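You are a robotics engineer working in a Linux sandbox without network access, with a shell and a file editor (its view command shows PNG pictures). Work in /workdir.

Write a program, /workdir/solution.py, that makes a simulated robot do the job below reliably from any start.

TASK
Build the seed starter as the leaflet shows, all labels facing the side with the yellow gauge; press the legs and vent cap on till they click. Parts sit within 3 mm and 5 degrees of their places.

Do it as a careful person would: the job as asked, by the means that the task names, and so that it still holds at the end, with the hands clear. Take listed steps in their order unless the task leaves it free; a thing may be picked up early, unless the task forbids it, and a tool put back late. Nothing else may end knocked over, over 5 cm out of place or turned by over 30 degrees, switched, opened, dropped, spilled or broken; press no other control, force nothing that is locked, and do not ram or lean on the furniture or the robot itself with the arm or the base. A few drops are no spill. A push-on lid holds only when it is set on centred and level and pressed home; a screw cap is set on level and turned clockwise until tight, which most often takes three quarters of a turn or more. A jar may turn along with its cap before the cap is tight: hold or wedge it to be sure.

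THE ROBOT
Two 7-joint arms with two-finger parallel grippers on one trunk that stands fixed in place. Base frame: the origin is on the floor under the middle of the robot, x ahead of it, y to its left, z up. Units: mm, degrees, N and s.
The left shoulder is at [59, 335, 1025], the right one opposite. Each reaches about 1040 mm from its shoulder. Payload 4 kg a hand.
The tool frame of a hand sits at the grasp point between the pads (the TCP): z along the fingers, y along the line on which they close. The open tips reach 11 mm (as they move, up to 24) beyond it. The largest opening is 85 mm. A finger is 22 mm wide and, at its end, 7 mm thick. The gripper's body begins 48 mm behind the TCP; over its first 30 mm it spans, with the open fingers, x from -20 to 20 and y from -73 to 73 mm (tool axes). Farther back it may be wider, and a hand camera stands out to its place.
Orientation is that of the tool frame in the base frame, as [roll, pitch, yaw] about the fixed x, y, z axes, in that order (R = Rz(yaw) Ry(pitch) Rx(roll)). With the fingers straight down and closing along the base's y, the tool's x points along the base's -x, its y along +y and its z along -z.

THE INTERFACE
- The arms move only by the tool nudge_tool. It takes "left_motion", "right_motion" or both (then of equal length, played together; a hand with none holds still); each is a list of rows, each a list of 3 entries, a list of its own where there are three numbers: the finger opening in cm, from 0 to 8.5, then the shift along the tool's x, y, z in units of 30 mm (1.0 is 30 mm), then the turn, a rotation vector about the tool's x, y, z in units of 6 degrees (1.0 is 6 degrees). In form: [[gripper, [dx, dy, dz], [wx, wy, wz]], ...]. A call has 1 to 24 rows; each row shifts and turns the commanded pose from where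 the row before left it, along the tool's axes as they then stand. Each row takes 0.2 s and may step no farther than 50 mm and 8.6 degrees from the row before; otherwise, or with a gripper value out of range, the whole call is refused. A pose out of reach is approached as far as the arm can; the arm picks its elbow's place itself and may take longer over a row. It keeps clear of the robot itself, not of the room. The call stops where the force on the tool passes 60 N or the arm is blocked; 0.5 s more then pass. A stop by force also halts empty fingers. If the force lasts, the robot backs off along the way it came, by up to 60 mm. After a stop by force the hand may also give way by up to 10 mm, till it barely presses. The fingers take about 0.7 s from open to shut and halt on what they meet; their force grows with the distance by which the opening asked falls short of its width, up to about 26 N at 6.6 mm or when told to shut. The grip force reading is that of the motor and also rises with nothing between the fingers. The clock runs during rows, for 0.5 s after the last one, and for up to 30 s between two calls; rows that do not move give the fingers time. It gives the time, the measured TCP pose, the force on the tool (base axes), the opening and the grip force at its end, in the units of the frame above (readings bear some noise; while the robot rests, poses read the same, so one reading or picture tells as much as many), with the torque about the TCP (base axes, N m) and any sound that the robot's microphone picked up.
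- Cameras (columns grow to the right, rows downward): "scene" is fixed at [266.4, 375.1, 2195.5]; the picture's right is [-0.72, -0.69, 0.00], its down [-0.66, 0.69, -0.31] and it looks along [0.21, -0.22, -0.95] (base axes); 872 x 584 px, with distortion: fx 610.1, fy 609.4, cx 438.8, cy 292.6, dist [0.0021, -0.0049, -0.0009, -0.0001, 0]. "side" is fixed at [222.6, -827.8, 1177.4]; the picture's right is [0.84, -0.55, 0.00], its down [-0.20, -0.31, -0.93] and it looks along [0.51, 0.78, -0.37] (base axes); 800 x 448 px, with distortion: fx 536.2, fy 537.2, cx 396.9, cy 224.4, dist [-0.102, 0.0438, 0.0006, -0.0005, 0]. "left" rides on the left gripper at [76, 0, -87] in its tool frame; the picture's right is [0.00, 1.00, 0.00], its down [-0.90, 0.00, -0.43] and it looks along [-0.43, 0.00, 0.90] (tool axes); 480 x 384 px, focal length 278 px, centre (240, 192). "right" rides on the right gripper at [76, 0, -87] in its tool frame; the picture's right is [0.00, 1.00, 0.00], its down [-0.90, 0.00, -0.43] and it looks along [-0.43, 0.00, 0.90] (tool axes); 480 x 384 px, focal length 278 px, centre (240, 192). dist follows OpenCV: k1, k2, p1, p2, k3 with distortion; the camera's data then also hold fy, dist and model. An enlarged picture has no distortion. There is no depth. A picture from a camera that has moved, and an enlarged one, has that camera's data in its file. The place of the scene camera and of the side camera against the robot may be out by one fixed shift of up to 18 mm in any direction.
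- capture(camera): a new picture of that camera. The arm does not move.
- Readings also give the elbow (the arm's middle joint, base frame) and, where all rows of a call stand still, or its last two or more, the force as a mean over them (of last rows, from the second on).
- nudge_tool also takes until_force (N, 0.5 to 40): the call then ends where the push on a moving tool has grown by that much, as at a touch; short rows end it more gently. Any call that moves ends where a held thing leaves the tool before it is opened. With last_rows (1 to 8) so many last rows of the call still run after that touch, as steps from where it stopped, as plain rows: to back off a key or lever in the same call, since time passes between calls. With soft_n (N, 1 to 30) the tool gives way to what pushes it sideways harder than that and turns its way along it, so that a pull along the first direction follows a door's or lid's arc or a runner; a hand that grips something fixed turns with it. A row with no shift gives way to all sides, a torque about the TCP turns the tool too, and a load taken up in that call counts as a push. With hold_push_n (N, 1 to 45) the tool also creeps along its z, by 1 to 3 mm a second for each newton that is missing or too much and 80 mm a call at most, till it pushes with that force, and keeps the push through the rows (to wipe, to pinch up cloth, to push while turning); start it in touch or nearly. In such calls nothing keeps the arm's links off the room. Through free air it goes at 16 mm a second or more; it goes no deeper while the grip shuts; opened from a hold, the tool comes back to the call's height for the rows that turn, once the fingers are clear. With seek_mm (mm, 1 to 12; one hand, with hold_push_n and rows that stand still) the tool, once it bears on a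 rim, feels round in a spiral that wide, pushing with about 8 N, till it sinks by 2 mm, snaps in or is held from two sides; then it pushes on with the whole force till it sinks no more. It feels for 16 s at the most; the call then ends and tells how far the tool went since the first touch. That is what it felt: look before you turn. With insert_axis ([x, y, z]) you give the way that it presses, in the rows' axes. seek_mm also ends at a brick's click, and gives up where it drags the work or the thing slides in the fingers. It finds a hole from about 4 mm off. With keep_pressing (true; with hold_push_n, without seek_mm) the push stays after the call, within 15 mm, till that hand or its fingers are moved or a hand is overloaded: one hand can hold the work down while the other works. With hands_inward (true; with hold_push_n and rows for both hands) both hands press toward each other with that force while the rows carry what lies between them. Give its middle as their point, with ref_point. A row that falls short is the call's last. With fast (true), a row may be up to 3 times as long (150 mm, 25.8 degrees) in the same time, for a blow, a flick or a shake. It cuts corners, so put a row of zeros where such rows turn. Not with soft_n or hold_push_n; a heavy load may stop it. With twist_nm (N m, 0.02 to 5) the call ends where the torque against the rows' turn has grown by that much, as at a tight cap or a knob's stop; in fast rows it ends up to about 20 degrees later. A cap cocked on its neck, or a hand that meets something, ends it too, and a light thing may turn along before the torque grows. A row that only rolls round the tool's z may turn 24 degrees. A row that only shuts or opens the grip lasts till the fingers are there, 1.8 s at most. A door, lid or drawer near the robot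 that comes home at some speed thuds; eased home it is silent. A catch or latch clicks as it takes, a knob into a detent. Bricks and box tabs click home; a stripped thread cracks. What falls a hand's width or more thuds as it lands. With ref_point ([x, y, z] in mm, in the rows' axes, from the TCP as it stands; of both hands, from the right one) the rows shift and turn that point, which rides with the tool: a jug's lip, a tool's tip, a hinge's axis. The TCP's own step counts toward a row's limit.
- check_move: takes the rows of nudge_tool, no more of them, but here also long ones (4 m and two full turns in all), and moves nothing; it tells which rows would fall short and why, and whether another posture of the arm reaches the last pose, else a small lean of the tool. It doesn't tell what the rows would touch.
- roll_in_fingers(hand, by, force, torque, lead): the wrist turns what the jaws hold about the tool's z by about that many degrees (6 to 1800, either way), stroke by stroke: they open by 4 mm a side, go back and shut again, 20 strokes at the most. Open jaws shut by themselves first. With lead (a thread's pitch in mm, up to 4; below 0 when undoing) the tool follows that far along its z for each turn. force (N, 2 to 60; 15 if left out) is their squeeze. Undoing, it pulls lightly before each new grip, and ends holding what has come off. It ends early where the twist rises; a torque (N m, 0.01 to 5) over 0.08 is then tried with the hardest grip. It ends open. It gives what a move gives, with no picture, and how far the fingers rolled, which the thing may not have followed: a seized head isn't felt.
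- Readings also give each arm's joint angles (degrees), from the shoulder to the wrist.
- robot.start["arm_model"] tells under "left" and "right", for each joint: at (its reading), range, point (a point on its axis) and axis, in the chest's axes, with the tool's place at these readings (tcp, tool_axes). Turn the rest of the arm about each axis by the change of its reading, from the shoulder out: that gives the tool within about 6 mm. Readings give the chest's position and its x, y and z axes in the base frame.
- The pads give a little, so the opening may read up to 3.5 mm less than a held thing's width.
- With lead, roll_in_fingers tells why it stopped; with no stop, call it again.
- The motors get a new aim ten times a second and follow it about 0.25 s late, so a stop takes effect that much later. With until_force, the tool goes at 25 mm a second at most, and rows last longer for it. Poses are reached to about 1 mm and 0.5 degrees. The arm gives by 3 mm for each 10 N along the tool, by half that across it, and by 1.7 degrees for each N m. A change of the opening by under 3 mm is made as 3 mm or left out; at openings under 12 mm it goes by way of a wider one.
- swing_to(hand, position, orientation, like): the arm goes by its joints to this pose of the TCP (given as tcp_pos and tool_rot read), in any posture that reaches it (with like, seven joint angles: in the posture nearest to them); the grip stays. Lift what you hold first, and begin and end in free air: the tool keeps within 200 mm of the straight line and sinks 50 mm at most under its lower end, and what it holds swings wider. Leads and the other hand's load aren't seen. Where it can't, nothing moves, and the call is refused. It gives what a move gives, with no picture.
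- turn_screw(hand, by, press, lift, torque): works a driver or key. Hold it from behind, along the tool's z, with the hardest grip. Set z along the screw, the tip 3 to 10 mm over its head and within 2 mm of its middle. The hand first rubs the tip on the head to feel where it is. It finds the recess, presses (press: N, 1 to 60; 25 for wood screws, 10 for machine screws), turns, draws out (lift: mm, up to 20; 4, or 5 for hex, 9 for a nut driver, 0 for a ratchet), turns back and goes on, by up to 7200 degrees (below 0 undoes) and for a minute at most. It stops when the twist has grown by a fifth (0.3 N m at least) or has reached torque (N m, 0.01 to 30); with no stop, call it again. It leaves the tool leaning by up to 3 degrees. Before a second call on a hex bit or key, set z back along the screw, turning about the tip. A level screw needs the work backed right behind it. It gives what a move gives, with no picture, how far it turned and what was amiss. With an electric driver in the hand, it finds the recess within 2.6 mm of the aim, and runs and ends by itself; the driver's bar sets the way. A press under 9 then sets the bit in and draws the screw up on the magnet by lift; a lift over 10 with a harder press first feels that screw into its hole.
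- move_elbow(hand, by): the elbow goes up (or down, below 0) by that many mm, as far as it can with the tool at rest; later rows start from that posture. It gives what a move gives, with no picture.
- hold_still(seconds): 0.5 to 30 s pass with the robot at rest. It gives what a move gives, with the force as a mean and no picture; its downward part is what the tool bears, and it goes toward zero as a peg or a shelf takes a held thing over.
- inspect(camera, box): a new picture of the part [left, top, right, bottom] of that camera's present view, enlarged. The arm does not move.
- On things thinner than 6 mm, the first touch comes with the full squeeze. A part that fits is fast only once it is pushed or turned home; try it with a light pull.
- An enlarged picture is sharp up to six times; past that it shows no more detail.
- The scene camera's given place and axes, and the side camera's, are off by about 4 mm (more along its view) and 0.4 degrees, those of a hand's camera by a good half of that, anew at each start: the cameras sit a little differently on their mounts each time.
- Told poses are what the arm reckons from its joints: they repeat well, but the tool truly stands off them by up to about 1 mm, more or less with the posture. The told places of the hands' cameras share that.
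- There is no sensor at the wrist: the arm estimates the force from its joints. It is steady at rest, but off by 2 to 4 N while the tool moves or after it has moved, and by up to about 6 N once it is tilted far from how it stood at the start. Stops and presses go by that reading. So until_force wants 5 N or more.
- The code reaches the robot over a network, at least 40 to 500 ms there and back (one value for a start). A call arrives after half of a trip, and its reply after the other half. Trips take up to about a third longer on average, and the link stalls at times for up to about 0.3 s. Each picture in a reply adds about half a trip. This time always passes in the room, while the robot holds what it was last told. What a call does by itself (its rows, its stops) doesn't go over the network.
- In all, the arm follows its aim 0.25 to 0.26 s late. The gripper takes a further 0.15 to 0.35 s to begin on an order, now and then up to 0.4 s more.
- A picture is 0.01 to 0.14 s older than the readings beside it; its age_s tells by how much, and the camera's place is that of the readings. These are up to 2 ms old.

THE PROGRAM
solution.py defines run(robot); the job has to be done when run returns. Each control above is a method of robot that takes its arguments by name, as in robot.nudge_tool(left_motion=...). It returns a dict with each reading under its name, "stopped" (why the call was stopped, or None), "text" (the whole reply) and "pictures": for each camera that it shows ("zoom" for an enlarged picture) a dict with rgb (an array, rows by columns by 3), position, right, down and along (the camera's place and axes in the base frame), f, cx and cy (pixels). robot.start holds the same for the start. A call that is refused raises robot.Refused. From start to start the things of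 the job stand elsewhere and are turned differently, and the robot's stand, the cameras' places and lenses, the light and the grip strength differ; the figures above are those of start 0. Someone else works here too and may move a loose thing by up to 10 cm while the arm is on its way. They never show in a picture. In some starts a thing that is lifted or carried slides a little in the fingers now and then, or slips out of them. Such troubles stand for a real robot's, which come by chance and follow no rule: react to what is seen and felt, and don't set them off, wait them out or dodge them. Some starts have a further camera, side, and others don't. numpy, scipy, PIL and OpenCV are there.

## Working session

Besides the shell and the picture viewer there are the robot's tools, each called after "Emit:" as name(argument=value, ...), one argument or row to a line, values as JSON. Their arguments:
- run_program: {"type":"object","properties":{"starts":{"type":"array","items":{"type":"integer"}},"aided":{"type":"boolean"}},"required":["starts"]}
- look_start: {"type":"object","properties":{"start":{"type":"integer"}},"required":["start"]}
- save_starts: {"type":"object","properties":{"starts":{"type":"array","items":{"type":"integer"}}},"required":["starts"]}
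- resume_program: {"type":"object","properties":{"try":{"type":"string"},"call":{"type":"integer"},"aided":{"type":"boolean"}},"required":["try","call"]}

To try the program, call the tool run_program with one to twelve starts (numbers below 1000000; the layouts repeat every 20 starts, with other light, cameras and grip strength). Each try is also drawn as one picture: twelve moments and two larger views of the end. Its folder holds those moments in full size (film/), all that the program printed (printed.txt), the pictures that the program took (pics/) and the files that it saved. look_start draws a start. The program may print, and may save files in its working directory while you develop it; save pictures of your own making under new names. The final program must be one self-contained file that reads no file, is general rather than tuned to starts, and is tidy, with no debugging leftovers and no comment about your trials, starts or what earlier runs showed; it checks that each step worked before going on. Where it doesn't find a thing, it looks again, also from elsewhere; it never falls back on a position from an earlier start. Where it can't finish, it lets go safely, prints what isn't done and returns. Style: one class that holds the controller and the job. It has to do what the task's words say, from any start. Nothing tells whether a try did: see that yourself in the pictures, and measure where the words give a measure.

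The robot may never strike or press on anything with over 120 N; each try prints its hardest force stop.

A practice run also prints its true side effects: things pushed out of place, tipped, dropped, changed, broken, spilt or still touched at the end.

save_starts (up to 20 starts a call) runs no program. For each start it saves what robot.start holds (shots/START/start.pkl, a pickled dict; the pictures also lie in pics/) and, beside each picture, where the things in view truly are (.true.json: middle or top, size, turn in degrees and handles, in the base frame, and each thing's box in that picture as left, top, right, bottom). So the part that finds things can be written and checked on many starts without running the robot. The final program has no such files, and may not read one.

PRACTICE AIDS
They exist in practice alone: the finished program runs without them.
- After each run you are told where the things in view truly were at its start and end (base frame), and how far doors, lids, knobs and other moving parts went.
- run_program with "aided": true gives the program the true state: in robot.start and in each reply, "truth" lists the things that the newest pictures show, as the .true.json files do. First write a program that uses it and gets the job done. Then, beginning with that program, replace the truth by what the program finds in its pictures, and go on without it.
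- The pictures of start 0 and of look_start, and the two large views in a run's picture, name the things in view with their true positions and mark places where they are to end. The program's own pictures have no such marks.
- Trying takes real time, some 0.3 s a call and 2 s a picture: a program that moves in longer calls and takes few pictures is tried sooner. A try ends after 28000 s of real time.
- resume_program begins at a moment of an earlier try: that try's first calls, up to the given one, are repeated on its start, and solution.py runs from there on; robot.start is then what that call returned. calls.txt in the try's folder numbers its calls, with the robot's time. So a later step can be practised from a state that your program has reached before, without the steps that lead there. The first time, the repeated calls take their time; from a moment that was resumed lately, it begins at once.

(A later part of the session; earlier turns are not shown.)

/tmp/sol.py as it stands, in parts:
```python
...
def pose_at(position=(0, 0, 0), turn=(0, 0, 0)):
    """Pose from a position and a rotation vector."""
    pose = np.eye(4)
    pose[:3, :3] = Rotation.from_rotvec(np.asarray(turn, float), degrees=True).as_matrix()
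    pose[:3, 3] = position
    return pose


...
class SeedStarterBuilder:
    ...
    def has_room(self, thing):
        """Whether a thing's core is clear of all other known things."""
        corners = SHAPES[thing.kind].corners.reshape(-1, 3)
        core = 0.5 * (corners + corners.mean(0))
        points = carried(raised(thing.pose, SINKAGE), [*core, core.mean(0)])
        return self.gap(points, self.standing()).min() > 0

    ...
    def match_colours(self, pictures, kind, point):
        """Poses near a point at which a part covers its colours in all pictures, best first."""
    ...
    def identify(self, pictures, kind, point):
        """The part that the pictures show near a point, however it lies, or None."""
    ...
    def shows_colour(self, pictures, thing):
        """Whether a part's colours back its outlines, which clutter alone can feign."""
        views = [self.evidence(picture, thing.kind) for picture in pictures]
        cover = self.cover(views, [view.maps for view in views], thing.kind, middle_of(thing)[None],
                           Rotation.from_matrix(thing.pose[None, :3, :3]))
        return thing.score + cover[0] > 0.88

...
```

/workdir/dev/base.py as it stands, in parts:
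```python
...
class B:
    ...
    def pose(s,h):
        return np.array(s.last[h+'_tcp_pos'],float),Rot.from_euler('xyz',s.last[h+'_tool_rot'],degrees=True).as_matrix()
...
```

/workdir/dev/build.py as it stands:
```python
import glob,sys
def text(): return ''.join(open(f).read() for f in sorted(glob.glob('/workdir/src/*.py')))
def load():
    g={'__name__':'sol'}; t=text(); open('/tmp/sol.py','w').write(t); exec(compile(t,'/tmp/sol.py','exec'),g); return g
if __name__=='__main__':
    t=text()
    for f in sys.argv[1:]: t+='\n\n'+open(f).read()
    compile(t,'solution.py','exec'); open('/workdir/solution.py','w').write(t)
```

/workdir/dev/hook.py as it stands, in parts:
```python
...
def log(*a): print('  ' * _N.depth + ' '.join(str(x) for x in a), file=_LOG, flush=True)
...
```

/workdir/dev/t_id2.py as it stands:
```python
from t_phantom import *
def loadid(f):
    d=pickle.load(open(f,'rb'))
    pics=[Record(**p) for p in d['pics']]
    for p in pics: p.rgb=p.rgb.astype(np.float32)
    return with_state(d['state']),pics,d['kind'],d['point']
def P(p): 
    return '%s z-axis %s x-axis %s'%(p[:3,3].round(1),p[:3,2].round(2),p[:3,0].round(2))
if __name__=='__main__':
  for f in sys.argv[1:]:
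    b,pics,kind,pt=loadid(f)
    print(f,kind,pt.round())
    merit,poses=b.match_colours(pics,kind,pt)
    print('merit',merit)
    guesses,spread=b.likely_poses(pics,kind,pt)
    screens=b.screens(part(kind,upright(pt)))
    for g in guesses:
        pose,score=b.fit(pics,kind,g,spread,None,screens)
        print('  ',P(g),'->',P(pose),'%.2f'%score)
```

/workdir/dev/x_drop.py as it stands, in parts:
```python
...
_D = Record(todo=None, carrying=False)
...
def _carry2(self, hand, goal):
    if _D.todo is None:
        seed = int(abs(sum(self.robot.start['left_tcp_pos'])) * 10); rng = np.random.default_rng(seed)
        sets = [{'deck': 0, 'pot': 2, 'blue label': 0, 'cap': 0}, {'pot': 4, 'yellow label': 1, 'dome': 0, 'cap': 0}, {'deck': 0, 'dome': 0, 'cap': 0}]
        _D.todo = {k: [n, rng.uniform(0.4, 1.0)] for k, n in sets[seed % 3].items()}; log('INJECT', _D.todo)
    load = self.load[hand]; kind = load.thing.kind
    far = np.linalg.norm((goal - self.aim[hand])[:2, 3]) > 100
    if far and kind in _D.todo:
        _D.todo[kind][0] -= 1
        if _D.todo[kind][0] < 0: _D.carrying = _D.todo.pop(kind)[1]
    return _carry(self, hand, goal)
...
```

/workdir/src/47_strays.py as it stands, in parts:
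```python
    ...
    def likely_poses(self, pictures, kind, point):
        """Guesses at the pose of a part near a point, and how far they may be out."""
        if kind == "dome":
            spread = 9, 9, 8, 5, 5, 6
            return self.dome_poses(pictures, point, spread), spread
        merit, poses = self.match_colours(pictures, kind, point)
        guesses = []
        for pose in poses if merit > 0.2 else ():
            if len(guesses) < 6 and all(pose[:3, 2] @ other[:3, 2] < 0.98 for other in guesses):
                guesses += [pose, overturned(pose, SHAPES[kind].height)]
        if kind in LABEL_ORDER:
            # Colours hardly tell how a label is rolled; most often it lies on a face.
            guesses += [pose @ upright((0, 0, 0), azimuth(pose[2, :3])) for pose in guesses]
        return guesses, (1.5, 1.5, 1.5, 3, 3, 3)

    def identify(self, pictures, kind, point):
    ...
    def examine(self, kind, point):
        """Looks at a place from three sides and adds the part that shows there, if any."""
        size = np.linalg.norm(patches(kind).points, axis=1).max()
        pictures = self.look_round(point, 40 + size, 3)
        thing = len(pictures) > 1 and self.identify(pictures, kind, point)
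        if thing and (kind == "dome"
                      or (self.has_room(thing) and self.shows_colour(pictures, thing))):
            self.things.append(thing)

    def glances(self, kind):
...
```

```bash
cd /workdir/dev && cat > t_id5.py <<'EOF'
import sys; fs=sys.argv[1:]; sys.argv=['x']
from t_id2 import *
for f in fs:
    b,pics,kind,pt=loadid(f); out=[]
    for seed in range(4):
        b.chance=np.random.default_rng(seed); m=b.match_colours(pics,kind,pt)[0]
        b.chance=np.random.default_rng(seed); t=b.identify(pics,kind,pt)
        out.append('m%.2f '%m+('None' if not t else '%s %.2f room %d col %d'%(t.pose[:3,3].round(),t.score,b.has_room(t),b.shows_colour(pics,t))))
    print(f.split('runs/')[1],' | '.join(out),flush=True)
EOF
F=$(grep -H "IDENT deck" ../runs/0[23]*/log.txt | sed -E 's/log.txt:.*@([0-9]+).*/id\1.pkl/'); set -- $F; (python t_id5.py ${@:1:6} > /tmp/a.txt 2>&1 & python t_id5.py ${@:7} > /tmp/b.txt 2>&1; wait); cat /tmp/a.txt /tmp/b.txt | cut -c1-260
```

```text
020_start16/id246.pkl m0.17 None | m1.15 [ 826. -340.  752.] 0.79 room 1 col 1 | m1.24 [ 826. -340.  752.] 0.79 room 1 col 1 | m1.00 [ 826. -340.  752.] 0.79 room 1 col 1
039_start0/id301.pkl m1.31 [ 801. -172.  772.] 0.90 room 1 col 1 | m1.16 [ 801. -172.  772.] 0.90 room 1 col 1 | m1.30 [ 801. -172.  772.] 0.90 room 1 col 1 | m1.00 [ 801. -172.  772.] 0.90 room 1 col 1
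039_start1/id236.pkl m0.30 None | m1.01 [ 762. -256.  752.] 0.91 room 1 col 1 | m0.73 [ 762. -256.  752.] 0.90 room 1 col 1 | m0.72 [ 762. -256.  752.] 0.90 room 1 col 1
039_start12/id234.pkl m0.96 [788. -42. 764.] 0.79 room 0 col 1 | m1.01 [788. -42. 764.] 0.78 room 0 col 1 | m0.97 [788. -42. 764.] 0.78 room 0 col 1 | m1.15 [788. -42. 764.] 0.78 room 0 col 1
039_start12/id249.pkl m1.36 [787. -43. 765.] 0.76 room 0 col 1 | m1.13 [787. -43. 765.] 0.77 room 0 col 1 | m1.32 [787. -43. 765.] 0.76 room 0 col 1 | m1.32 [787. -43. 765.] 0.76 room 0 col 1
039_start12/id256.pkl m0.40 [790.  16. 779.] 0.60 room 1 col 1 | m0.52 [790.  16. 779.] 0.60 room 1 col 1 | m0.49 [790.  16. 779.] 0.60 room 1 col 1 | m1.14 [787. -42. 766.] 0.83 room 1 col 1
039_start13/id271.pkl m1.00 [ 772. -162.  772.] 0.86 room 1 col 1 | m1.06 [ 772. -162.  772.] 0.85 room 1 col 1 | m0.85 [ 772. -162.  772.] 0.85 room 1 col 1 | m1.06 [ 772. -162.  772.] 0.85 room 1 col 1
039_start15/id259.pkl m1.14 [720.  52. 793.] 0.79 room 1 col 1 | m1.13 [720.  52. 793.] 0.79 room 1 col 1 | m1.12 [720.  52. 793.] 0.79 room 1 col 1 | m1.21 [720.  52. 793.] 0.79 room 1 col 1
039_start18/id301.pkl m1.02 [597. -50. 780.] 0.82 room 1 col 1 | m0.62 [599.   8. 794.] 0.65 room 1 col 1 | m1.18 [597. -50. 780.] 0.83 room 1 col 1 | m0.98 [597. -50. 780.] 0.83 room 1 col 1
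039_start18/id330.pkl m1.00 [566.   8. 775.] 0.76 room 1 col 1 | m0.89 [566.   8. 775.] 0.76 room 1 col 1 | m1.00 [566.   8. 775.] 0.76 room 1 col 1 | m0.88 [566.   8. 775.] 0.76 room 1 col 1
039_start2/id226.pkl m0.90 [606. -51. 765.] 0.84 room 1 col 1 | m1.00 [606. -51. 765.] 0.85 room 1 col 1 | m0.95 [606. -51. 765.] 0.84 room 1 col 1 | m0.93 [606. -51. 765.] 0.84 room 1 col 1
039_start5/id233.pkl m0.71 [ 565. -272.  768.] 0.91 room 1 col 1 | m1.07 [ 565. -272.  768.] 0.92 room 1 col 1 | m1.08 [ 565. -272.  768.] 0.92 room 1 col 1 | m1.11 [ 565. -272.  768.] 0.92 room 1 col 1
```

```bash
cd /workdir && python - <<'EOF'
p='src/47_strays.py'; s=open(p).read()
old='''        return guesses, (1.5, 1.5, 1.5, 3, 3, 3)
'''
new='''        if kind == "deck":
            # It is too broad to flip over, and colours may be out by one of its windows.
            guesses = [pose @ pose_at((0, y, 0)) for pose in guesses if pose[2, 2] > 0
                       for y in (0, -60, 60)]
        return guesses, (1.5, 1.5, 1.5, 3, 3, 3)
'''
assert old in s; s=s.replace(old,new)
old='''        if thing and (kind == "dome"
                      or (self.has_room(thing) and self.shows_colour(pictures, thing))):
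            self.things.append(thing)
'''
new='''        if (thing and (kind == "dome" or self.shows_colour(pictures, thing))
                and (kind in ("deck", "dome") or self.has_room(thing))):
            self.things.append(thing)
'''
assert old in s; s=s.replace(old,new)
open(p,'w').write(s)
EOF
cd dev; F=$(grep -H "IDENT deck" ../runs/0[23]*/log.txt | sed -E 's/log.txt:.*@([0-9]+).*/id\1.pkl/'); set -- $F; (python t_id5.py ${@:1:6} > /tmp/a.txt 2>&1 & python t_id5.py ${@:7} > /tmp/b.txt 2>&1; wait); cat /tmp/a.txt /tmp/b.txt | cut -c1-260; cd ..; awk 'length>100' src/*.py; cat src/30_class.py
```

```text
020_start16/id246.pkl m0.17 None | m1.15 [ 826. -340.  752.] 0.79 room 1 col 1 | m1.24 [ 826. -340.  752.] 0.79 room 1 col 1 | m1.00 [ 826. -340.  752.] 0.79 room 1 col 1
039_start0/id301.pkl m1.31 [ 801. -172.  772.] 0.90 room 1 col 1 | m1.16 [ 801. -172.  772.] 0.90 room 1 col 1 | m1.30 [ 801. -172.  772.] 0.90 room 1 col 1 | m1.00 [ 801. -172.  772.] 0.90 room 1 col 1
039_start1/id236.pkl m0.30 None | m1.01 [ 762. -256.  752.] 0.91 room 1 col 1 | m0.73 [ 762. -256.  752.] 0.90 room 1 col 1 | m0.72 [ 762. -256.  752.] 0.90 room 1 col 1
039_start12/id234.pkl m0.96 [788. -42. 764.] 0.79 room 0 col 1 | m1.01 [788. -42. 764.] 0.78 room 0 col 1 | m0.97 [788. -42. 764.] 0.78 room 0 col 1 | m1.15 [788. -42. 765.] 0.80 room 0 col 1
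039_start12/id249.pkl m1.36 [787. -43. 765.] 0.76 room 0 col 1 | m1.13 [787. -43. 765.] 0.77 room 0 col 1 | m1.32 [787. -43. 765.] 0.76 room 0 col 1 | m1.32 [787. -43. 765.] 0.76 room 0 col 1
039_start12/id256.pkl m0.40 [787. -42. 766.] 0.82 room 1 col 1 | m0.52 [787. -42. 766.] 0.83 room 1 col 1 | m0.49 [787. -42. 766.] 0.82 room 1 col 1 | m1.14 [787. -42. 766.] 0.83 room 1 col 1
039_start13/id271.pkl m1.00 [ 771. -161.  761.] 0.82 room 1 col 1 | m1.06 [ 771. -161.  761.] 0.83 room 1 col 1 | m0.85 [ 771. -161.  761.] 0.83 room 1 col 1 | m1.06 [ 771. -161.  763.] 0.83 room 1 col 1
039_start15/id259.pkl m1.14 [720.  52. 793.] 0.79 room 1 col 1 | m1.13 [720.  52. 793.] 0.80 room 1 col 1 | m1.12 [720.  52. 793.] 0.79 room 1 col 1 | m1.21 [720.  52. 793.] 0.79 room 1 col 1
039_start18/id301.pkl m1.02 [597. -50. 780.] 0.82 room 1 col 1 | m0.62 [597. -50. 780.] 0.83 room 1 col 1 | m1.18 [597. -50. 780.] 0.83 room 1 col 1 | m0.98 [597. -50. 780.] 0.83 room 1 col 1
039_start18/id330.pkl m1.00 [566.   8. 775.] 0.76 room 1 col 1 | m0.89 [566.   8. 775.] 0.76 room 1 col 1 | m1.00 [566.   8. 775.] 0.76 room 1 col 1 | m0.88 [566.   8. 775.] 0.76 room 1 col 1
039_start2/id226.pkl m0.90 [606. -51. 765.] 0.84 room 1 col 1 | m1.00 [606. -51. 765.] 0.85 room 1 col 1 | m0.95 [606. -51. 765.] 0.84 room 1 col 1 | m0.93 [606. -51. 765.] 0.84 room 1 col 1
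039_start5/id233.pkl m0.71 [ 565. -272.  768.] 0.91 room 1 col 1 | m1.07 [ 565. -272.  768.] 0.92 room 1 col 1 | m1.08 [ 565. -272.  768.] 0.92 room 1 col 1 | m1.11 [ 565. -272.  768.] 0.92 room 1 col 1
class SeedStarterBuilder:
    """The controller of both arms and the job that they do."""

    def __init__(self, robot):
        self.robot = robot
        self.readings = robot.start
        self.sounds = ""
        self.table = TABLE_GUESS
        self.camera_error = {camera: np.eye(4) for camera in ("scene", *HANDS)}
        self.shoulder = {hand: np.add(robot.start["chest position"],
                                      robot.start["arm_model"][hand]["point"][0]) * (1, 1, 0)
                         + (0, 0, robot.start["chest position"][2]) for hand in HANDS}
        self.offset = {}
        self.lens = {hand: self.unpack(robot.start["pictures"][hand], hand) for hand in HANDS}
        self.aim = {hand: self.tool(hand) for hand in HANDS}
        self.grip = dict.fromkeys(HANDS, 85.0)
        self.load = dict.fromkeys(HANDS)
        self.parked = dict.fromkeys(HANDS, False)
        self.tray = None
        self.things = []
        self.shunned = []
        self.tried = []
        self.trail = {}
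        self.white = {}
        self.steps = []
        self.chance = np.random.default_rng(0)

    @staticmethod
    def require(success, what):
        if not success:
            raise RuntimeError(what)

    # ------------------------------------------------------------------------------- the arms

    def command(self, control, **arguments):
        self.readings = getattr(self.robot, control)(**arguments)
        self.sounds += str(self.readings.get("heard", ""))
        return not self.readings["stopped"]

    def tool(self, hand):
        """The measured pose of a hand."""
        pose = pose_at(self.readings[hand + "_tcp_pos"])
        pose[:3, :3] = Rotation.from_euler("xyz", self.readings[hand + "_tool_rot"],
                                           degrees=True).as_matrix()
        return pose

    def opening(self, hand):
        return float(np.clip(self.readings[hand + "_grip_width"], 0, 85))

    def force(self, hand):
        return np.array(self.readings[hand + "_ft_force"], float)

    def tangled(self, hand):
        """Whether an arm's wrist has turned over, so that it lacks its usual range."""
        roll, bend = self.readings[hand + "_joint angles"][4:6]
        return abs(roll) > 110 or bend < 0

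    def follow(self, hand, poses, **options):
        """Sends a hand through poses, one a row; False if it was stopped."""
        for first in range(0, len(poses), 24):
            rows = []
            for pose in poses[first:first + 24]:
                step = inverse(self.aim[hand]) @ pose
                rows.append([self.grip[hand] / 10, (step[:3, 3] / 30).tolist(),
                             (turn_of(step) / 6).tolist()])
                self.aim[hand] = pose
            self.parked[hand] = False
            if not self.command("nudge_tool", **{hand + "_motion": rows}, **options):
                self.aim[hand] = self.tool(hand)
                return False
        return True

    def set_grip(self, hand, opening):
        self.grip[hand] = min(opening, 85.0)
        self.follow(hand, [self.aim[hand]])

    def open_wide(self, hand):
        if self.opening(hand) < 80:
            self.set_grip(hand, 85)

    def wrist(self, hand, tool):
        """From the shoulder to the wrist."""
        return tool[..., :3, 3] - HAND_LENGTH * tool[..., :3, 2] - self.shoulder[hand]

    def heading(self, hand, tool):
        """The camera's side, counted on from the arm's own direction as the wrist turns it."""
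        arm = azimuth(self.wrist(hand, tool))
        return arm + wrapped(azimuth(tool[..., :3, 1]) + 90 - arm)

    def within_reach(self, hand, tool):
        """The pose, drawn level towards the shoulder as far as the arm needs."""
        wrist = self.wrist(hand, tool)
        level = np.hypot(*wrist[:2])
        most = np.sqrt(max(LONGEST_SPAN ** 2 - wrist[2] ** 2, 1))
        return shifted(tool, np.r_[wrist[:2], 0] * min(most / level - 1, 0))

    def way(self, hand, start, end, pace=42.0):
        """Poses from start to end, easing in and out and turning the way the wrist allows."""
        headings = [self.heading(hand, pose) for pose in (start, end)]
        first, last = (upright((0, 0, 0), -heading) @ pose
                       for heading, pose in zip(headings, (start, end)))
        swing = turn_of(inverse(first) @ last)
        turn = abs(headings[1] - headings[0]) + np.linalg.norm(swing)
        length = np.linalg.norm(end[:3, 3] - start[:3, 3])
        if length < 0.01 and turn < 0.01:
            return []
        count = int(np.ceil(1.5 * max((length + 1.5 * turn) / pace, turn / 8)))
        poses = []
        for share in np.arange(1, count + 1) / count:
            share = share * share * (3 - 2 * share)
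            pose = (upright((0, 0, 0), headings[0] + share * (headings[1] - headings[0]))
                    @ first @ pose_at(turn=share * swing))
            pose[:3, 3] = start[:3, 3] + share * (end[:3, 3] - start[:3, 3])
            poses.append(self.within_reach(hand, pose))
        return poses

    def glide(self, hand, *stations, lead=(), pace=42.0):
        """Moves through free air by straight stretches and makes up for what the arm lags."""
        poses, last = list(lead), [self.aim[hand], *lead][-1]
        for station in stations:
            station = self.within_reach(hand, station)
            poses += self.way(hand, last, station, pace)
            last = station
        if not self.follow(hand, poses):
            return False
        for _ in range(2):
            miss = inverse(self.tool(hand)) @ last
            if np.linalg.norm(miss[:3, 3]) < 1.5 and np.linalg.norm(turn_of(miss)) < 0.8:
                return True
            self.aim[hand] = self.tool(hand)
            if not self.follow(hand, self.way(hand, self.aim[hand], last, pace)):
                return False
        return np.linalg.norm(self.tool(hand)[:3, 3] - last[:3, 3]) < 4

    def bulk(self, hand):
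        """Points on a hand and its load, in the tool's frame."""
        load = self.load[hand]
        if not load:
            return np.vstack(hand_points(round(self.grip[hand])))
        return np.vstack([*hand_points(round(load.width)),
                          carried(load.hold, SHAPES[load.thing.kind].skin)])

    def lowest(self, hand, tool):
        return carried(tool, self.bulk(hand))[:, 2].min()

    def relief(self):
        """Heights over the bench in cells, with the leaflet and all things somewhat widened."""
        heights = np.full((GRID, GRID), self.table + 12, np.float32)
        boxes = [corners for thing in self.standing()
                 for corners in carried(thing.pose, SHAPES[thing.kind].corners)]
        for corners in sorted(boxes, key=lambda corners: corners[:, 2].max()):
            cv2.fillConvexPoly(heights, cv2.convexHull(cells(corners)),
                               max(float(corners[:, 2].max()), self.table + 12))
        (left, near), (_, far) = cells(self.tray.pose[:3, 3] + [(150, -240, 0), (0, 240, 0)])
        slope = self.table + np.minimum(1.2 * CELL * np.arange(GRID - left), 230)
        heights[near:far, left:] = np.maximum(heights[near:far, left:], slope)
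        return cv2.dilate(heights, cv2.getStructuringElement(cv2.MORPH_ELLIPSE, (9, 9)))

    def headroom(self, hand, tools):
        """For each pose, the least height of the tool at which hand and load pass over all."""
        relief, bulk = self.relief(), self.bulk(hand)
        points = [carried(tool, bulk) for tool in tools]
        return np.array([tool[2, 3] + 15 + (relief[tuple(cells(each).T[::-1])] - each[:, 2]).max()
                         for tool, each in zip(tools, points)])

    def summit(self):
        """The top of the highest thing on the table, the dome's at the least."""
        return max([self.table + CHIMNEY_TOP] + [
            carried(thing.pose, SHAPES[thing.kind].points)[:, 2].max()
            for thing in self.standing()])

    def above_all(self, hand, tool):
        """The pose, raised till the hand and its load clear the highest thing on the table."""
        return raised(tool, max(self.summit() + 22 - self.lowest(hand, tool), 0))

    def aloft(self, hand, tool):
        """The pose at travelling height; a load goes no higher than it has to."""
        if not self.load[hand]:
            return self.above_all(hand, tool)
        return raised(tool, max(self.headroom(hand, [tool])[0] - tool[2, 3], 0))

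    def carry(self, hand, goal):
        """Takes the load to a goal by the lowest of a few bows, away from the table's edge."""
        start = self.aim[hand]
        line = [start] + self.way(hand, start, goal, 30)
        run = (goal - start)[:3, 3] * (1, 1, 0)
        share = np.linspace(0, 1, len(line))
        share = share * share * (3 - 2 * share)
        apart = abs(np.subtract.outer(*[np.arange(len(line))] * 2))
        bows = []
        for bend in (0, -0.5, 0.5, -1, 1):
            poses = [shifted(pose, bend * each * (1 - each) * np.cross(run, (0, 0, 1)))
                     for pose, each in zip(line, share)]
            needs = self.headroom(hand, poses)
            needs[[0, -1]] = np.maximum(needs[[0, -1]], (start[2, 3], goal[2, 3]))
            levels = (needs - 16 * np.maximum(apart - 1, 0)).max(1)
            poses = [self.within_reach(hand, raised(pose, level - pose[2, 3]))
                     for pose, level in zip(poses, levels)]
            brink = np.maximum(self.tray.pose[0, 3] - 110 - np.array(poses)[:, 0, 3], 0)
            strain = np.minimum(self.strain(hand, np.array(poses)), 30)
            bows.append((np.mean(levels + brink / 2 + strain) + 4 * abs(bend), len(bows), poses))
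        poses = min(bows)[2]
        return self.glide(hand, goal, lead=self.way(hand, start, poses[0], 30) + poses[1:], pace=30)

    def travel(self, hand, goal):
        """Goes up, over and down, passing in front of the leaflet behind the tray."""
        if self.tangled(hand):
            self.park(hand)
        ends = [self.above_all(hand, self.aim[hand]), self.above_all(hand, goal)]
        level = max(ends[0][2, 3], ends[1][2, 3])
        detour = []
        if self.tray and abs(ends[0][1, 3] - ends[1][1, 3]) > 120:
            back = self.tray.pose[0, 3] + 80
            detour = [shifted(end, (back - end[0, 3], 0, 0)) for end in ends if end[0, 3] > back]
        if np.linalg.norm(turn_of(inverse(ends[0]) @ ends[1])) > 20 and not self.parked[hand]:
            ends, detour = ([raised(each, level - each[2, 3]) for each in poses]
                            for poses in (ends, detour))
        return self.glide(hand, ends[0], *detour, ends[1], goal)

    def feel_down(self, hand, goal, step=1.5, up=UP):
        """Goes down to a goal in short steps till something is touched; returns the way left."""
        self.aim[hand] = self.tool(hand)
        height = (self.aim[hand] - goal)[:3, 3] @ up
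        heights = np.linspace(height, 0, max(int(np.ceil(height / step)), 1) + 1)
        self.follow(hand, [shifted(goal, each * up) for each in heights[1:]], until_force=6.0)
        return (self.tool(hand) - goal)[:3, 3] @ up

    def park(self, hand):
        """Takes an arm aside, out of the other's way and the scene camera's view."""
        if self.parked[hand]:
            return
        side = HANDS[hand]
        self.glide(hand, raised(self.aloft(hand, self.aim[hand]), 50))
        goal = tool_pose(self.shoulder[hand] + (90, side * 330, 25), side * 60)
        angles = Rotation.from_matrix(goal[:3, :3]).as_euler("xyz", degrees=True)
        try:
            self.command("swing_to", hand=hand, position=goal[:3, 3].tolist(),
                         orientation=angles.tolist(), like=[-75, 10, 0, 100, 0, 70, 0])
            self.aim[hand] = self.tool(hand)
        except self.robot.Refused:
            self.glide(hand, goal)
        self.parked[hand] = True

    def give_way(self, hand):
        """Parks the other arm."""
        self.park(other_hand(hand))
```

```bash
cd /workdir && python - <<'EOF'
s=open('dev/x_drop.py').read()
a=s.index("        sets = ["); b=s.index("    load = self.load[hand]; kind")
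s=s[:a]+"""        _D.todo = {'red label': [0, rng.uniform(0.01, 0.06)], 'blue label': [1, rng.uniform(0.03, 0.25)], 'dome': [0, rng.uniform(0.55, 0.9)]}
        if seed % 2: _D.todo['deck'] = [0, rng.uniform(0.6, 0.9)]
        log('INJECT', _D.todo)
"""+s[b:]
open('dev/x_drop2.py','w').write(s)
EOF
python dev/build.py dev/hook.py dev/x_drop2.py && python -c "import ast;ast.parse(open('solution.py').read())"
```

```text
(no output)
```

Emit:
run_program(
  starts=[5,13,4,8,11,14,16,17],
  aided=true,
)

```text
start 5: the program ran to its end; ended at 1414 s after 681 calls; force stops 0; side effects: none; picture: runs/040_start5/film.png
truly, at the start (base frame, mm): pot deck middle [682.0, -401.0, 759.0], turned -112.0 degrees; sown pot middle [443.0, 415.0, 770.0], turned -162.0 degrees; sown pot middle [420.0, 186.0, 770.0], turned 24.0 degrees; sown pot middle [408.0, 72.0, 770.0], turned 90.0 degrees; sown pot middle [642.0, 489.0, 770.0], turned 11.0 degrees; sown pot middle [415.0, 282.0, 770.0], turned -64.0 degrees; sown pot middle [509.0, 211.0, 770.0], turned -55.0 degrees; red pot label middle [477.0, -317.0, 786.0], turned -88.0 degrees; yellow pot label middle [473.0, -203.0, 786.0], turned -88.0 degrees; blue pot label middle [476.0, -279.0, 786.0], turned -88.0 degrees; red pot label middle [474.0, -241.0, 786.0], turned -88.0 degrees; yellow pot label middle [479.0, -355.0, 786.0], turned -88.0 degrees; blue pot label middle [480.0, -393.0, 786.0], turned -88.0 degrees; humidity dome middle [645.0, 282.0, 794.0], turned -90.0 degrees; deck leg middle [453.0, -527.0, 748.0], turned -44.0 degrees; deck leg middle [389.0, -213.0, 748.0], turned 19.0 degrees
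truly, at the end (base frame, mm): pot deck middle [566.0, -30.0, 791.0], turned -90.0 degrees; sown pot middle [529.0, -29.0, 774.0], turned 90.0 degrees; sown pot middle [601.0, -90.0, 774.0], turned 90.0 degrees; sown pot middle [602.0, 31.0, 774.0], turned 90.0 degrees; sown pot middle [529.0, -89.0, 774.0], turned -90.0 degrees; sown pot middle [530.0, 31.0, 774.0], turned -90.0 degrees; sown pot middle [601.0, -30.0, 774.0], turned -90.0 degrees; red pot label middle [529.0, 31.0, 812.0], turned -90.0 degrees; yellow pot label middle [602.0, -28.0, 812.0], turned -90.0 degrees; blue pot label middle [602.0, -89.0, 812.0], turned -90.0 degrees; red pot label middle [602.0, 31.0, 812.0], turned 90.0 degrees; yellow pot label middle [529.0, -27.0, 812.0], turned -90.0 degrees; blue pot label middle [529.0, -89.0, 812.0], turned 91.0 degrees; humidity dome middle [567.0, -30.0, 845.0], turned -90.0 degrees; deck leg middle [515.0, -132.0, 769.0], turned -121.0 degrees; deck leg middle [615.0, -132.0, 769.0], turned -1.0 degrees

start 13: the program ran to its end; ended at 1390 s after 732 calls; force stops 0; side effects: none; picture: runs/040_start13/film.png
truly, at the start (base frame, mm): pot deck middle [872.0, -328.0, 760.0], turned -41.0 degrees; sown pot middle [633.0, 467.0, 770.0], turned 4.0 degrees; sown pot middle [547.0, 368.0, 770.0], turned -91.0 degrees; sown pot middle [646.0, 281.0, 770.0], turned 19.0 degrees; sown pot middle [772.0, 292.0, 770.0], turned -167.0 degrees; sown pot middle [561.0, 558.0, 770.0], turned 42.0 degrees; sown pot middle [563.0, 149.0, 770.0], turned -63.0 degrees; red pot label middle [644.0, -274.0, 786.0], turned -89.0 degrees; yellow pot label middle [642.0, -160.0, 786.0], turned -89.0 degrees; blue pot label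 middle [643.0, -236.0, 786.0], turned -89.0 degrees; red pot label middle [642.0, -198.0, 786.0], turned -89.0 degrees; yellow pot label middle [645.0, -312.0, 786.0], turned -89.0 degrees; blue pot label middle [646.0, -350.0, 786.0], turned -89.0 degrees; humidity dome middle [837.0, 462.0, 794.0], turned 91.0 degrees; deck leg middle [544.0, -90.0, 748.0], turned 118.0 degrees; deck leg middle [544.0, 59.0, 748.0], turned -159.0 degrees
truly, at the end (base frame, mm): pot deck middle [717.0, 70.0, 791.0], turned 90.0 degrees; sown pot middle [680.0, 69.0, 774.0], turned -90.0 degrees; sown pot middle [682.0, 131.0, 774.0], turned -90.0 degrees; sown pot middle [752.0, 130.0, 774.0], turned 90.0 degrees; sown pot middle [752.0, 10.0, 774.0], turned 90.0 degrees; sown pot middle [680.0, 9.0, 774.0], turned -90.0 degrees; sown pot middle [754.0, 71.0, 774.0], turned -90.0 degrees; red pot label middle [682.0, 131.0, 812.0], turned -90.0 degrees; yellow pot label middle [754.0, 71.0, 812.0], turned -90.0 degrees; blue pot label middle [752.0, 11.0, 812.0], turned -90.0 degrees; red pot label middle [752.0, 130.0, 812.0], turned 88.0 degrees; yellow pot label middle [681.0, 69.0, 812.0], turned -90.0 degrees; blue pot label middle [736.0, -150.0, 749.0], turned 0.0 degrees; humidity dome middle [837.0, 462.0, 794.0], turned 91.0 degrees; deck leg middle [766.0, -32.0, 769.0], turned -2.0 degrees; deck leg middle [666.0, -32.0, 769.0], turned -19.0 degrees
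Failed in carrying the blue label. Not in place: blue label, dome, cap.

start 4: the program ran to its end; ended at 1429 s after 674 calls; force stops 0; side effects: none; picture: runs/040_start4/film.png
truly, at the start (base frame, mm): pot deck middle [703.0, -221.0, 760.0], turned 103.0 degrees; sown pot middle [448.0, 363.0, 770.0], turned -171.0 degrees; sown pot middle [588.0, 356.0, 770.0], turned -9.0 degrees; sown pot middle [457.0, 89.0, 770.0], turned 2.0 degrees; sown pot middle [471.0, 527.0, 770.0], turned -15.0 degrees; sown pot middle [492.0, 450.0, 770.0], turned -170.0 degrees; sown pot middle [599.0, 667.0, 770.0], turned -3.0 degrees; red pot label middle [527.0, -227.0, 786.0], turned -95.0 degrees; yellow pot label middle [536.0, -113.0, 786.0], turned -95.0 degrees; blue pot label middle [530.0, -189.0, 786.0], turned -95.0 degrees; red pot label middle [533.0, -151.0, 786.0], turned -95.0 degrees; yellow pot label middle [524.0, -265.0, 786.0], turned -95.0 degrees; blue pot label middle [521.0, -302.0, 786.0], turned -95.0 degrees; humidity dome middle [717.0, 397.0, 794.0], turned -86.0 degrees; deck leg middle [815.0, -18.0, 748.0], turned -25.0 degrees; deck leg middle [498.0, -381.0, 748.0], turned 95.0 degrees
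truly, at the end (base frame, mm): pot deck middle [615.0, 121.0, 791.0], turned 90.0 degrees; sown pot middle [652.0, 60.0, 774.0], turned 90.0 degrees; sown pot middle [652.0, 180.0, 774.0], turned -90.0 degrees; sown pot middle [652.0, 120.0, 774.0], turned -90.0 degrees; sown pot middle [580.0, 120.0, 774.0], turned -90.0 degrees; sown pot middle [580.0, 180.0, 774.0], turned 90.0 degrees; sown pot middle [580.0, 60.0, 774.0], turned -90.0 degrees; red pot label middle [579.0, 182.0, 812.0], turned -90.0 degrees; yellow pot label middle [651.0, 122.0, 812.0], turned -90.0 degrees; blue pot label middle [652.0, 60.0, 812.0], turned -90.0 degrees; red pot label middle [652.0, 180.0, 812.0], turned -90.0 degrees; yellow pot label middle [579.0, 122.0, 812.0], turned -90.0 degrees; blue pot label middle [580.0, 59.0, 812.0], turned 90.0 degrees; humidity dome middle [617.0, 120.0, 845.0], turned -90.0 degrees; deck leg middle [666.0, 18.0, 769.0], turned 1.0 degrees; deck leg middle [566.0, 222.0, 769.0], turned -1.0 degrees

start 8: the program ran to its end; ended at 2524 s after 1065 calls; force stops 0; side effects: none; picture: runs/040_start8/film.png
truly, at the start (base frame, mm): pot deck middle [721.0, -329.0, 759.0], turned 104.0 degrees; sown pot middle [430.0, 541.0, 770.0], turned -156.0 degrees; sown pot middle [644.0, 277.0, 770.0], turned -155.0 degrees; sown pot middle [471.0, 280.0, 770.0], turned 167.0 degrees; sown pot middle [733.0, 294.0, 770.0], turned -32.0 degrees; sown pot middle [452.0, 409.0, 770.0], turned -12.0 degrees; sown pot middle [737.0, 162.0, 770.0], turned 72.0 degrees; red pot label middle [496.0, -261.0, 786.0], turned -90.0 degrees; yellow pot label middle [496.0, -147.0, 786.0], turned -90.0 degrees; blue pot label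 middle [496.0, -223.0, 786.0], turned -90.0 degrees; red pot label middle [496.0, -185.0, 786.0], turned -90.0 degrees; yellow pot label middle [496.0, -299.0, 786.0], turned -90.0 degrees; blue pot label middle [496.0, -337.0, 786.0], turned -90.0 degrees; humidity dome middle [614.0, 497.0, 794.0], turned -106.0 degrees; deck leg middle [408.0, 123.0, 748.0], turned 164.0 degrees; deck leg middle [538.0, -278.0, 748.0], turned 56.0 degrees
truly, at the end (base frame, mm): pot deck middle [567.0, 69.0, 791.0], turned -89.0 degrees; sown pot middle [531.0, 9.0, 774.0], turned 90.0 degrees; sown pot middle [603.0, 67.0, 778.0], turned 91.0 degrees; sown pot middle [603.0, 8.0, 774.0], turned 91.0 degrees; sown pot middle [531.0, 128.0, 775.0], turned -90.0 degrees; sown pot middle [531.0, 69.0, 774.0], turned -89.0 degrees; sown pot middle [602.0, 129.0, 774.0], turned 90.0 degrees; red pot label middle [532.0, 128.0, 812.0], turned -90.0 degrees; yellow pot label middle [604.0, 76.0, 814.0], turned -89.0 degrees; blue pot label middle [602.0, 8.0, 812.0], turned -90.0 degrees; red pot label middle [602.0, 129.0, 812.0], turned -91.0 degrees; yellow pot label middle [532.0, 71.0, 812.0], turned -89.0 degrees; blue pot label middle [531.0, 8.0, 812.0], turned 90.0 degrees; humidity dome middle [596.0, 193.0, 845.0], turned -83.0 degrees; deck leg middle [617.0, -33.0, 769.0], turned -121.0 degrees; deck leg middle [517.0, 171.0, 769.0], turned -80.0 degrees
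Failed in finding a dome that can be taken. Not in place: dome, cap.

start 11: the program ran to its end; ended at 2096 s after 895 calls; force stops 0; side effects: none; picture: runs/040_start11/film.png
truly, at the start (base frame, mm): pot deck middle [748.0, -326.0, 760.0], turned 44.0 degrees; sown pot middle [480.0, 583.0, 770.0], turned -84.0 degrees; sown pot middle [543.0, 378.0, 770.0], turned 174.0 degrees; sown pot middle [492.0, 488.0, 770.0], turned -131.0 degrees; sown pot middle [628.0, 552.0, 770.0], turned -99.0 degrees; sown pot middle [475.0, 267.0, 770.0], turned 83.0 degrees; sown pot middle [546.0, 283.0, 770.0], turned -85.0 degrees; red pot label middle [546.0, -261.0, 786.0], turned -90.0 degrees; yellow pot label middle [546.0, -147.0, 786.0], turned -90.0 degrees; blue pot label middle [546.0, -223.0, 786.0], turned -90.0 degrees; red pot label middle [546.0, -185.0, 786.0], turned -90.0 degrees; yellow pot label middle [546.0, -299.0, 786.0], turned -90.0 degrees; blue pot label middle [546.0, -337.0, 786.0], turned -90.0 degrees; humidity dome middle [712.0, 367.0, 794.0], turned -80.0 degrees; deck leg middle [451.0, -339.0, 748.0], turned 110.0 degrees; deck leg middle [494.0, -338.0, 748.0], turned -92.0 degrees
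truly, at the end (base frame, mm): pot deck middle [616.0, 70.0, 791.0], turned 90.0 degrees; sown pot middle [579.0, 10.0, 774.0], turned 90.0 degrees; sown pot middle [651.0, 9.0, 774.0], turned 90.0 degrees; sown pot middle [579.0, 130.0, 774.0], turned 90.0 degrees; sown pot middle [580.0, 70.0, 774.0], turned 90.0 degrees; sown pot middle [652.0, 70.0, 774.0], turned 90.0 degrees; sown pot middle [651.0, 130.0, 774.0], turned -90.0 degrees; red pot label middle [579.0, 132.0, 812.0], turned 90.0 degrees; yellow pot label middle [652.0, 70.0, 812.0], turned -90.0 degrees; blue pot label middle [650.0, 10.0, 812.0], turned -91.0 degrees; red pot label middle [652.0, 130.0, 812.0], turned -90.0 degrees; yellow pot label middle [580.0, 70.0, 812.0], turned -90.0 degrees; blue pot label middle [579.0, 10.0, 812.0], turned -90.0 degrees; humidity dome middle [616.0, 70.0, 845.0], turned 91.0 degrees; deck leg middle [666.0, 171.0, 769.0], turned 29.0 degrees; deck leg middle [566.0, -33.0, 769.0], turned -13.0 degrees
Failed in finding the dome at its place. Not in place: dome, cap.

start 14: the program ran to its end; ended at 1733 s after 830 calls; force stops 0; side effects: none; picture: runs/040_start14/film.png
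truly, at the start (base frame, mm): pot deck middle [773.0, -480.0, 760.0], turned -77.0 degrees; sown pot middle [580.0, 378.0, 770.0], turned 83.0 degrees; sown pot middle [497.0, 33.0, 770.0], turned 42.0 degrees; sown pot middle [520.0, 132.0, 770.0], turned -179.0 degrees; sown pot middle [598.0, 126.0, 770.0], turned -162.0 degrees; sown pot middle [559.0, 218.0, 770.0], turned -110.0 degrees; sown pot middle [833.0, 66.0, 770.0], turned -125.0 degrees; red pot label middle [603.0, -438.0, 786.0], turned -93.0 degrees; yellow pot label middle [610.0, -324.0, 786.0], turned -93.0 degrees; blue pot label middle [605.0, -400.0, 786.0], turned -93.0 degrees; red pot label middle [608.0, -362.0, 786.0], turned -93.0 degrees; yellow pot label middle [601.0, -476.0, 786.0], turned -93.0 degrees; blue pot label middle [599.0, -513.0, 786.0], turned -93.0 degrees; humidity dome middle [779.0, 275.0, 794.0], turned -53.0 degrees; deck leg middle [813.0, -63.0, 748.0], turned -160.0 degrees; deck leg middle [500.0, -236.0, 748.0], turned 4.0 degrees
truly, at the end (base frame, mm): pot deck middle [665.0, -80.0, 791.0], turned 90.0 degrees; sown pot middle [629.0, -140.0, 774.0], turned 89.0 degrees; sown pot middle [701.0, -81.0, 774.0], turned 89.0 degrees; sown pot middle [700.0, -141.0, 774.0], turned -91.0 degrees; sown pot middle [702.0, -21.0, 774.0], turned -90.0 degrees; sown pot middle [630.0, -20.0, 774.0], turned -90.0 degrees; sown pot middle [629.0, -80.0, 774.0], turned -91.0 degrees; red pot label middle [630.0, -19.0, 812.0], turned -90.0 degrees; yellow pot label middle [701.0, -80.0, 812.0], turned -91.0 degrees; blue pot label middle [701.0, -140.0, 812.0], turned -91.0 degrees; red pot label middle [701.0, -22.0, 812.0], turned 90.0 degrees; yellow pot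 label middle [629.0, -78.0, 812.0], turned -91.0 degrees; blue pot label middle [628.0, -139.0, 812.0], turned -91.0 degrees; humidity dome middle [667.0, -80.0, 845.0], turned -90.0 degrees; deck leg middle [615.0, -182.0, 769.0], turned 13.0 degrees; deck leg middle [715.0, -183.0, 769.0], turned 70.0 degrees

start 16: the program ran to its end; ended at 1233 s after 615 calls; force stops 0; side effects: none; picture: runs/040_start16/film.png
truly, at the start (base frame, mm): pot deck middle [826.0, -340.0, 760.0], turned -81.0 degrees; sown pot middle [657.0, 402.0, 770.0], turned 17.0 degrees; sown pot middle [575.0, 345.0, 770.0], turned 169.0 degrees; sown pot middle [565.0, 257.0, 770.0], turned 136.0 degrees; sown pot middle [642.0, 507.0, 770.0], turned -13.0 degrees; sown pot middle [552.0, 442.0, 770.0], turned -30.0 degrees; sown pot middle [661.0, 280.0, 770.0], turned 106.0 degrees; red pot label middle [650.0, -231.0, 786.0], turned -96.0 degrees; yellow pot label middle [662.0, -118.0, 786.0], turned -96.0 degrees; blue pot label middle [654.0, -193.0, 786.0], turned -96.0 degrees; red pot label middle [658.0, -155.0, 786.0], turned -96.0 degrees; yellow pot label middle [646.0, -269.0, 786.0], turned -96.0 degrees; blue pot label middle [642.0, -306.0, 786.0], turned -96.0 degrees; humidity dome middle [803.0, 419.0, 794.0], turned -90.0 degrees; deck leg middle [554.0, -65.0, 748.0], turned 15.0 degrees; deck leg middle [546.0, -1.0, 748.0], turned 89.0 degrees
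truly, at the end (base frame, mm): pot deck middle [716.0, 70.0, 791.0], turned -90.0 degrees; sown pot middle [680.0, 129.0, 774.0], turned -90.0 degrees; sown pot middle [752.0, 10.0, 774.0], turned 90.0 degrees; sown pot middle [752.0, 71.0, 774.0], turned 90.0 degrees; sown pot middle [680.0, 9.0, 774.0], turned -90.0 degrees; sown pot middle [680.0, 70.0, 774.0], turned -90.0 degrees; sown pot middle [752.0, 131.0, 774.0], turned 90.0 degrees; red pot label middle [679.0, 131.0, 812.0], turned -90.0 degrees; yellow pot label middle [752.0, 72.0, 812.0], turned -90.0 degrees; blue pot label middle [752.0, 9.0, 812.0], turned -89.0 degrees; red pot label middle [751.0, 132.0, 812.0], turned 90.0 degrees; yellow pot label middle [680.0, 71.0, 812.0], turned -90.0 degrees; blue pot label middle [680.0, 8.0, 812.0], turned -90.0 degrees; humidity dome middle [717.0, 69.0, 845.0], turned -90.0 degrees; deck leg middle [766.0, 171.0, 769.0], turned 1.0 degrees; deck leg middle [766.0, -33.0, 769.0], turned 0.0 degrees

start 17: the program ran to its end; ended at 1216 s after 631 calls; force stops 0; side effects: none; picture: runs/040_start17/film.png
truly, at the start (base frame, mm): pot deck middle [616.0, -300.0, 760.0], turned -78.0 degrees; sown pot middle [525.0, 521.0, 770.0], turned 95.0 degrees; sown pot middle [419.0, 299.0, 770.0], turned -150.0 degrees; sown pot middle [351.0, 107.0, 770.0], turned 101.0 degrees; sown pot middle [577.0, 239.0, 770.0], turned -80.0 degrees; sown pot middle [409.0, 215.0, 770.0], turned -149.0 degrees; sown pot middle [715.0, 62.0, 770.0], turned 92.0 degrees; red pot label middle [458.0, -321.0, 786.0], turned -84.0 degrees; yellow pot label middle [445.0, -208.0, 786.0], turned -84.0 degrees; blue pot label middle [454.0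, -284.0, 786.0], turned -84.0 degrees; red pot label middle [449.0, -246.0, 786.0], turned -84.0 degrees; yellow pot label middle [462.0, -359.0, 786.0], turned -84.0 degrees; blue pot label middle [466.0, -397.0, 786.0], turned -84.0 degrees; humidity dome middle [698.0, 428.0, 794.0], turned -173.0 degrees; deck leg middle [366.0, -427.0, 748.0], turned -131.0 degrees; deck leg middle [665.0, -61.0, 748.0], turned 60.0 degrees
truly, at the end (base frame, mm): pot deck middle [515.0, 20.0, 791.0], turned 90.0 degrees; sown pot middle [478.0, -40.0, 774.0], turned -90.0 degrees; sown pot middle [478.0, 21.0, 774.0], turned 89.0 degrees; sown pot middle [550.0, -39.0, 774.0], turned 90.0 degrees; sown pot middle [550.0, 80.0, 774.0], turned -90.0 degrees; sown pot middle [478.0, 81.0, 774.0], turned -90.0 degrees; sown pot middle [550.0, 20.0, 774.0], turned 90.0 degrees; red pot label middle [477.0, 83.0, 812.0], turned -90.0 degrees; yellow pot label middle [550.0, 20.0, 812.0], turned -90.0 degrees; blue pot label middle [550.0, -39.0, 812.0], turned -90.0 degrees; red pot label middle [550.0, 80.0, 812.0], turned -91.0 degrees; yellow pot label middle [478.0, 20.0, 812.0], turned -90.0 degrees; blue pot label middle [477.0, -40.0, 812.0], turned -90.0 degrees; humidity dome middle [516.0, 20.0, 845.0], turned 90.0 degrees; deck leg middle [465.0, 122.0, 769.0], turned 1.0 degrees; deck leg middle [565.0, 122.0, 769.0], turned 1.0 degrees
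```

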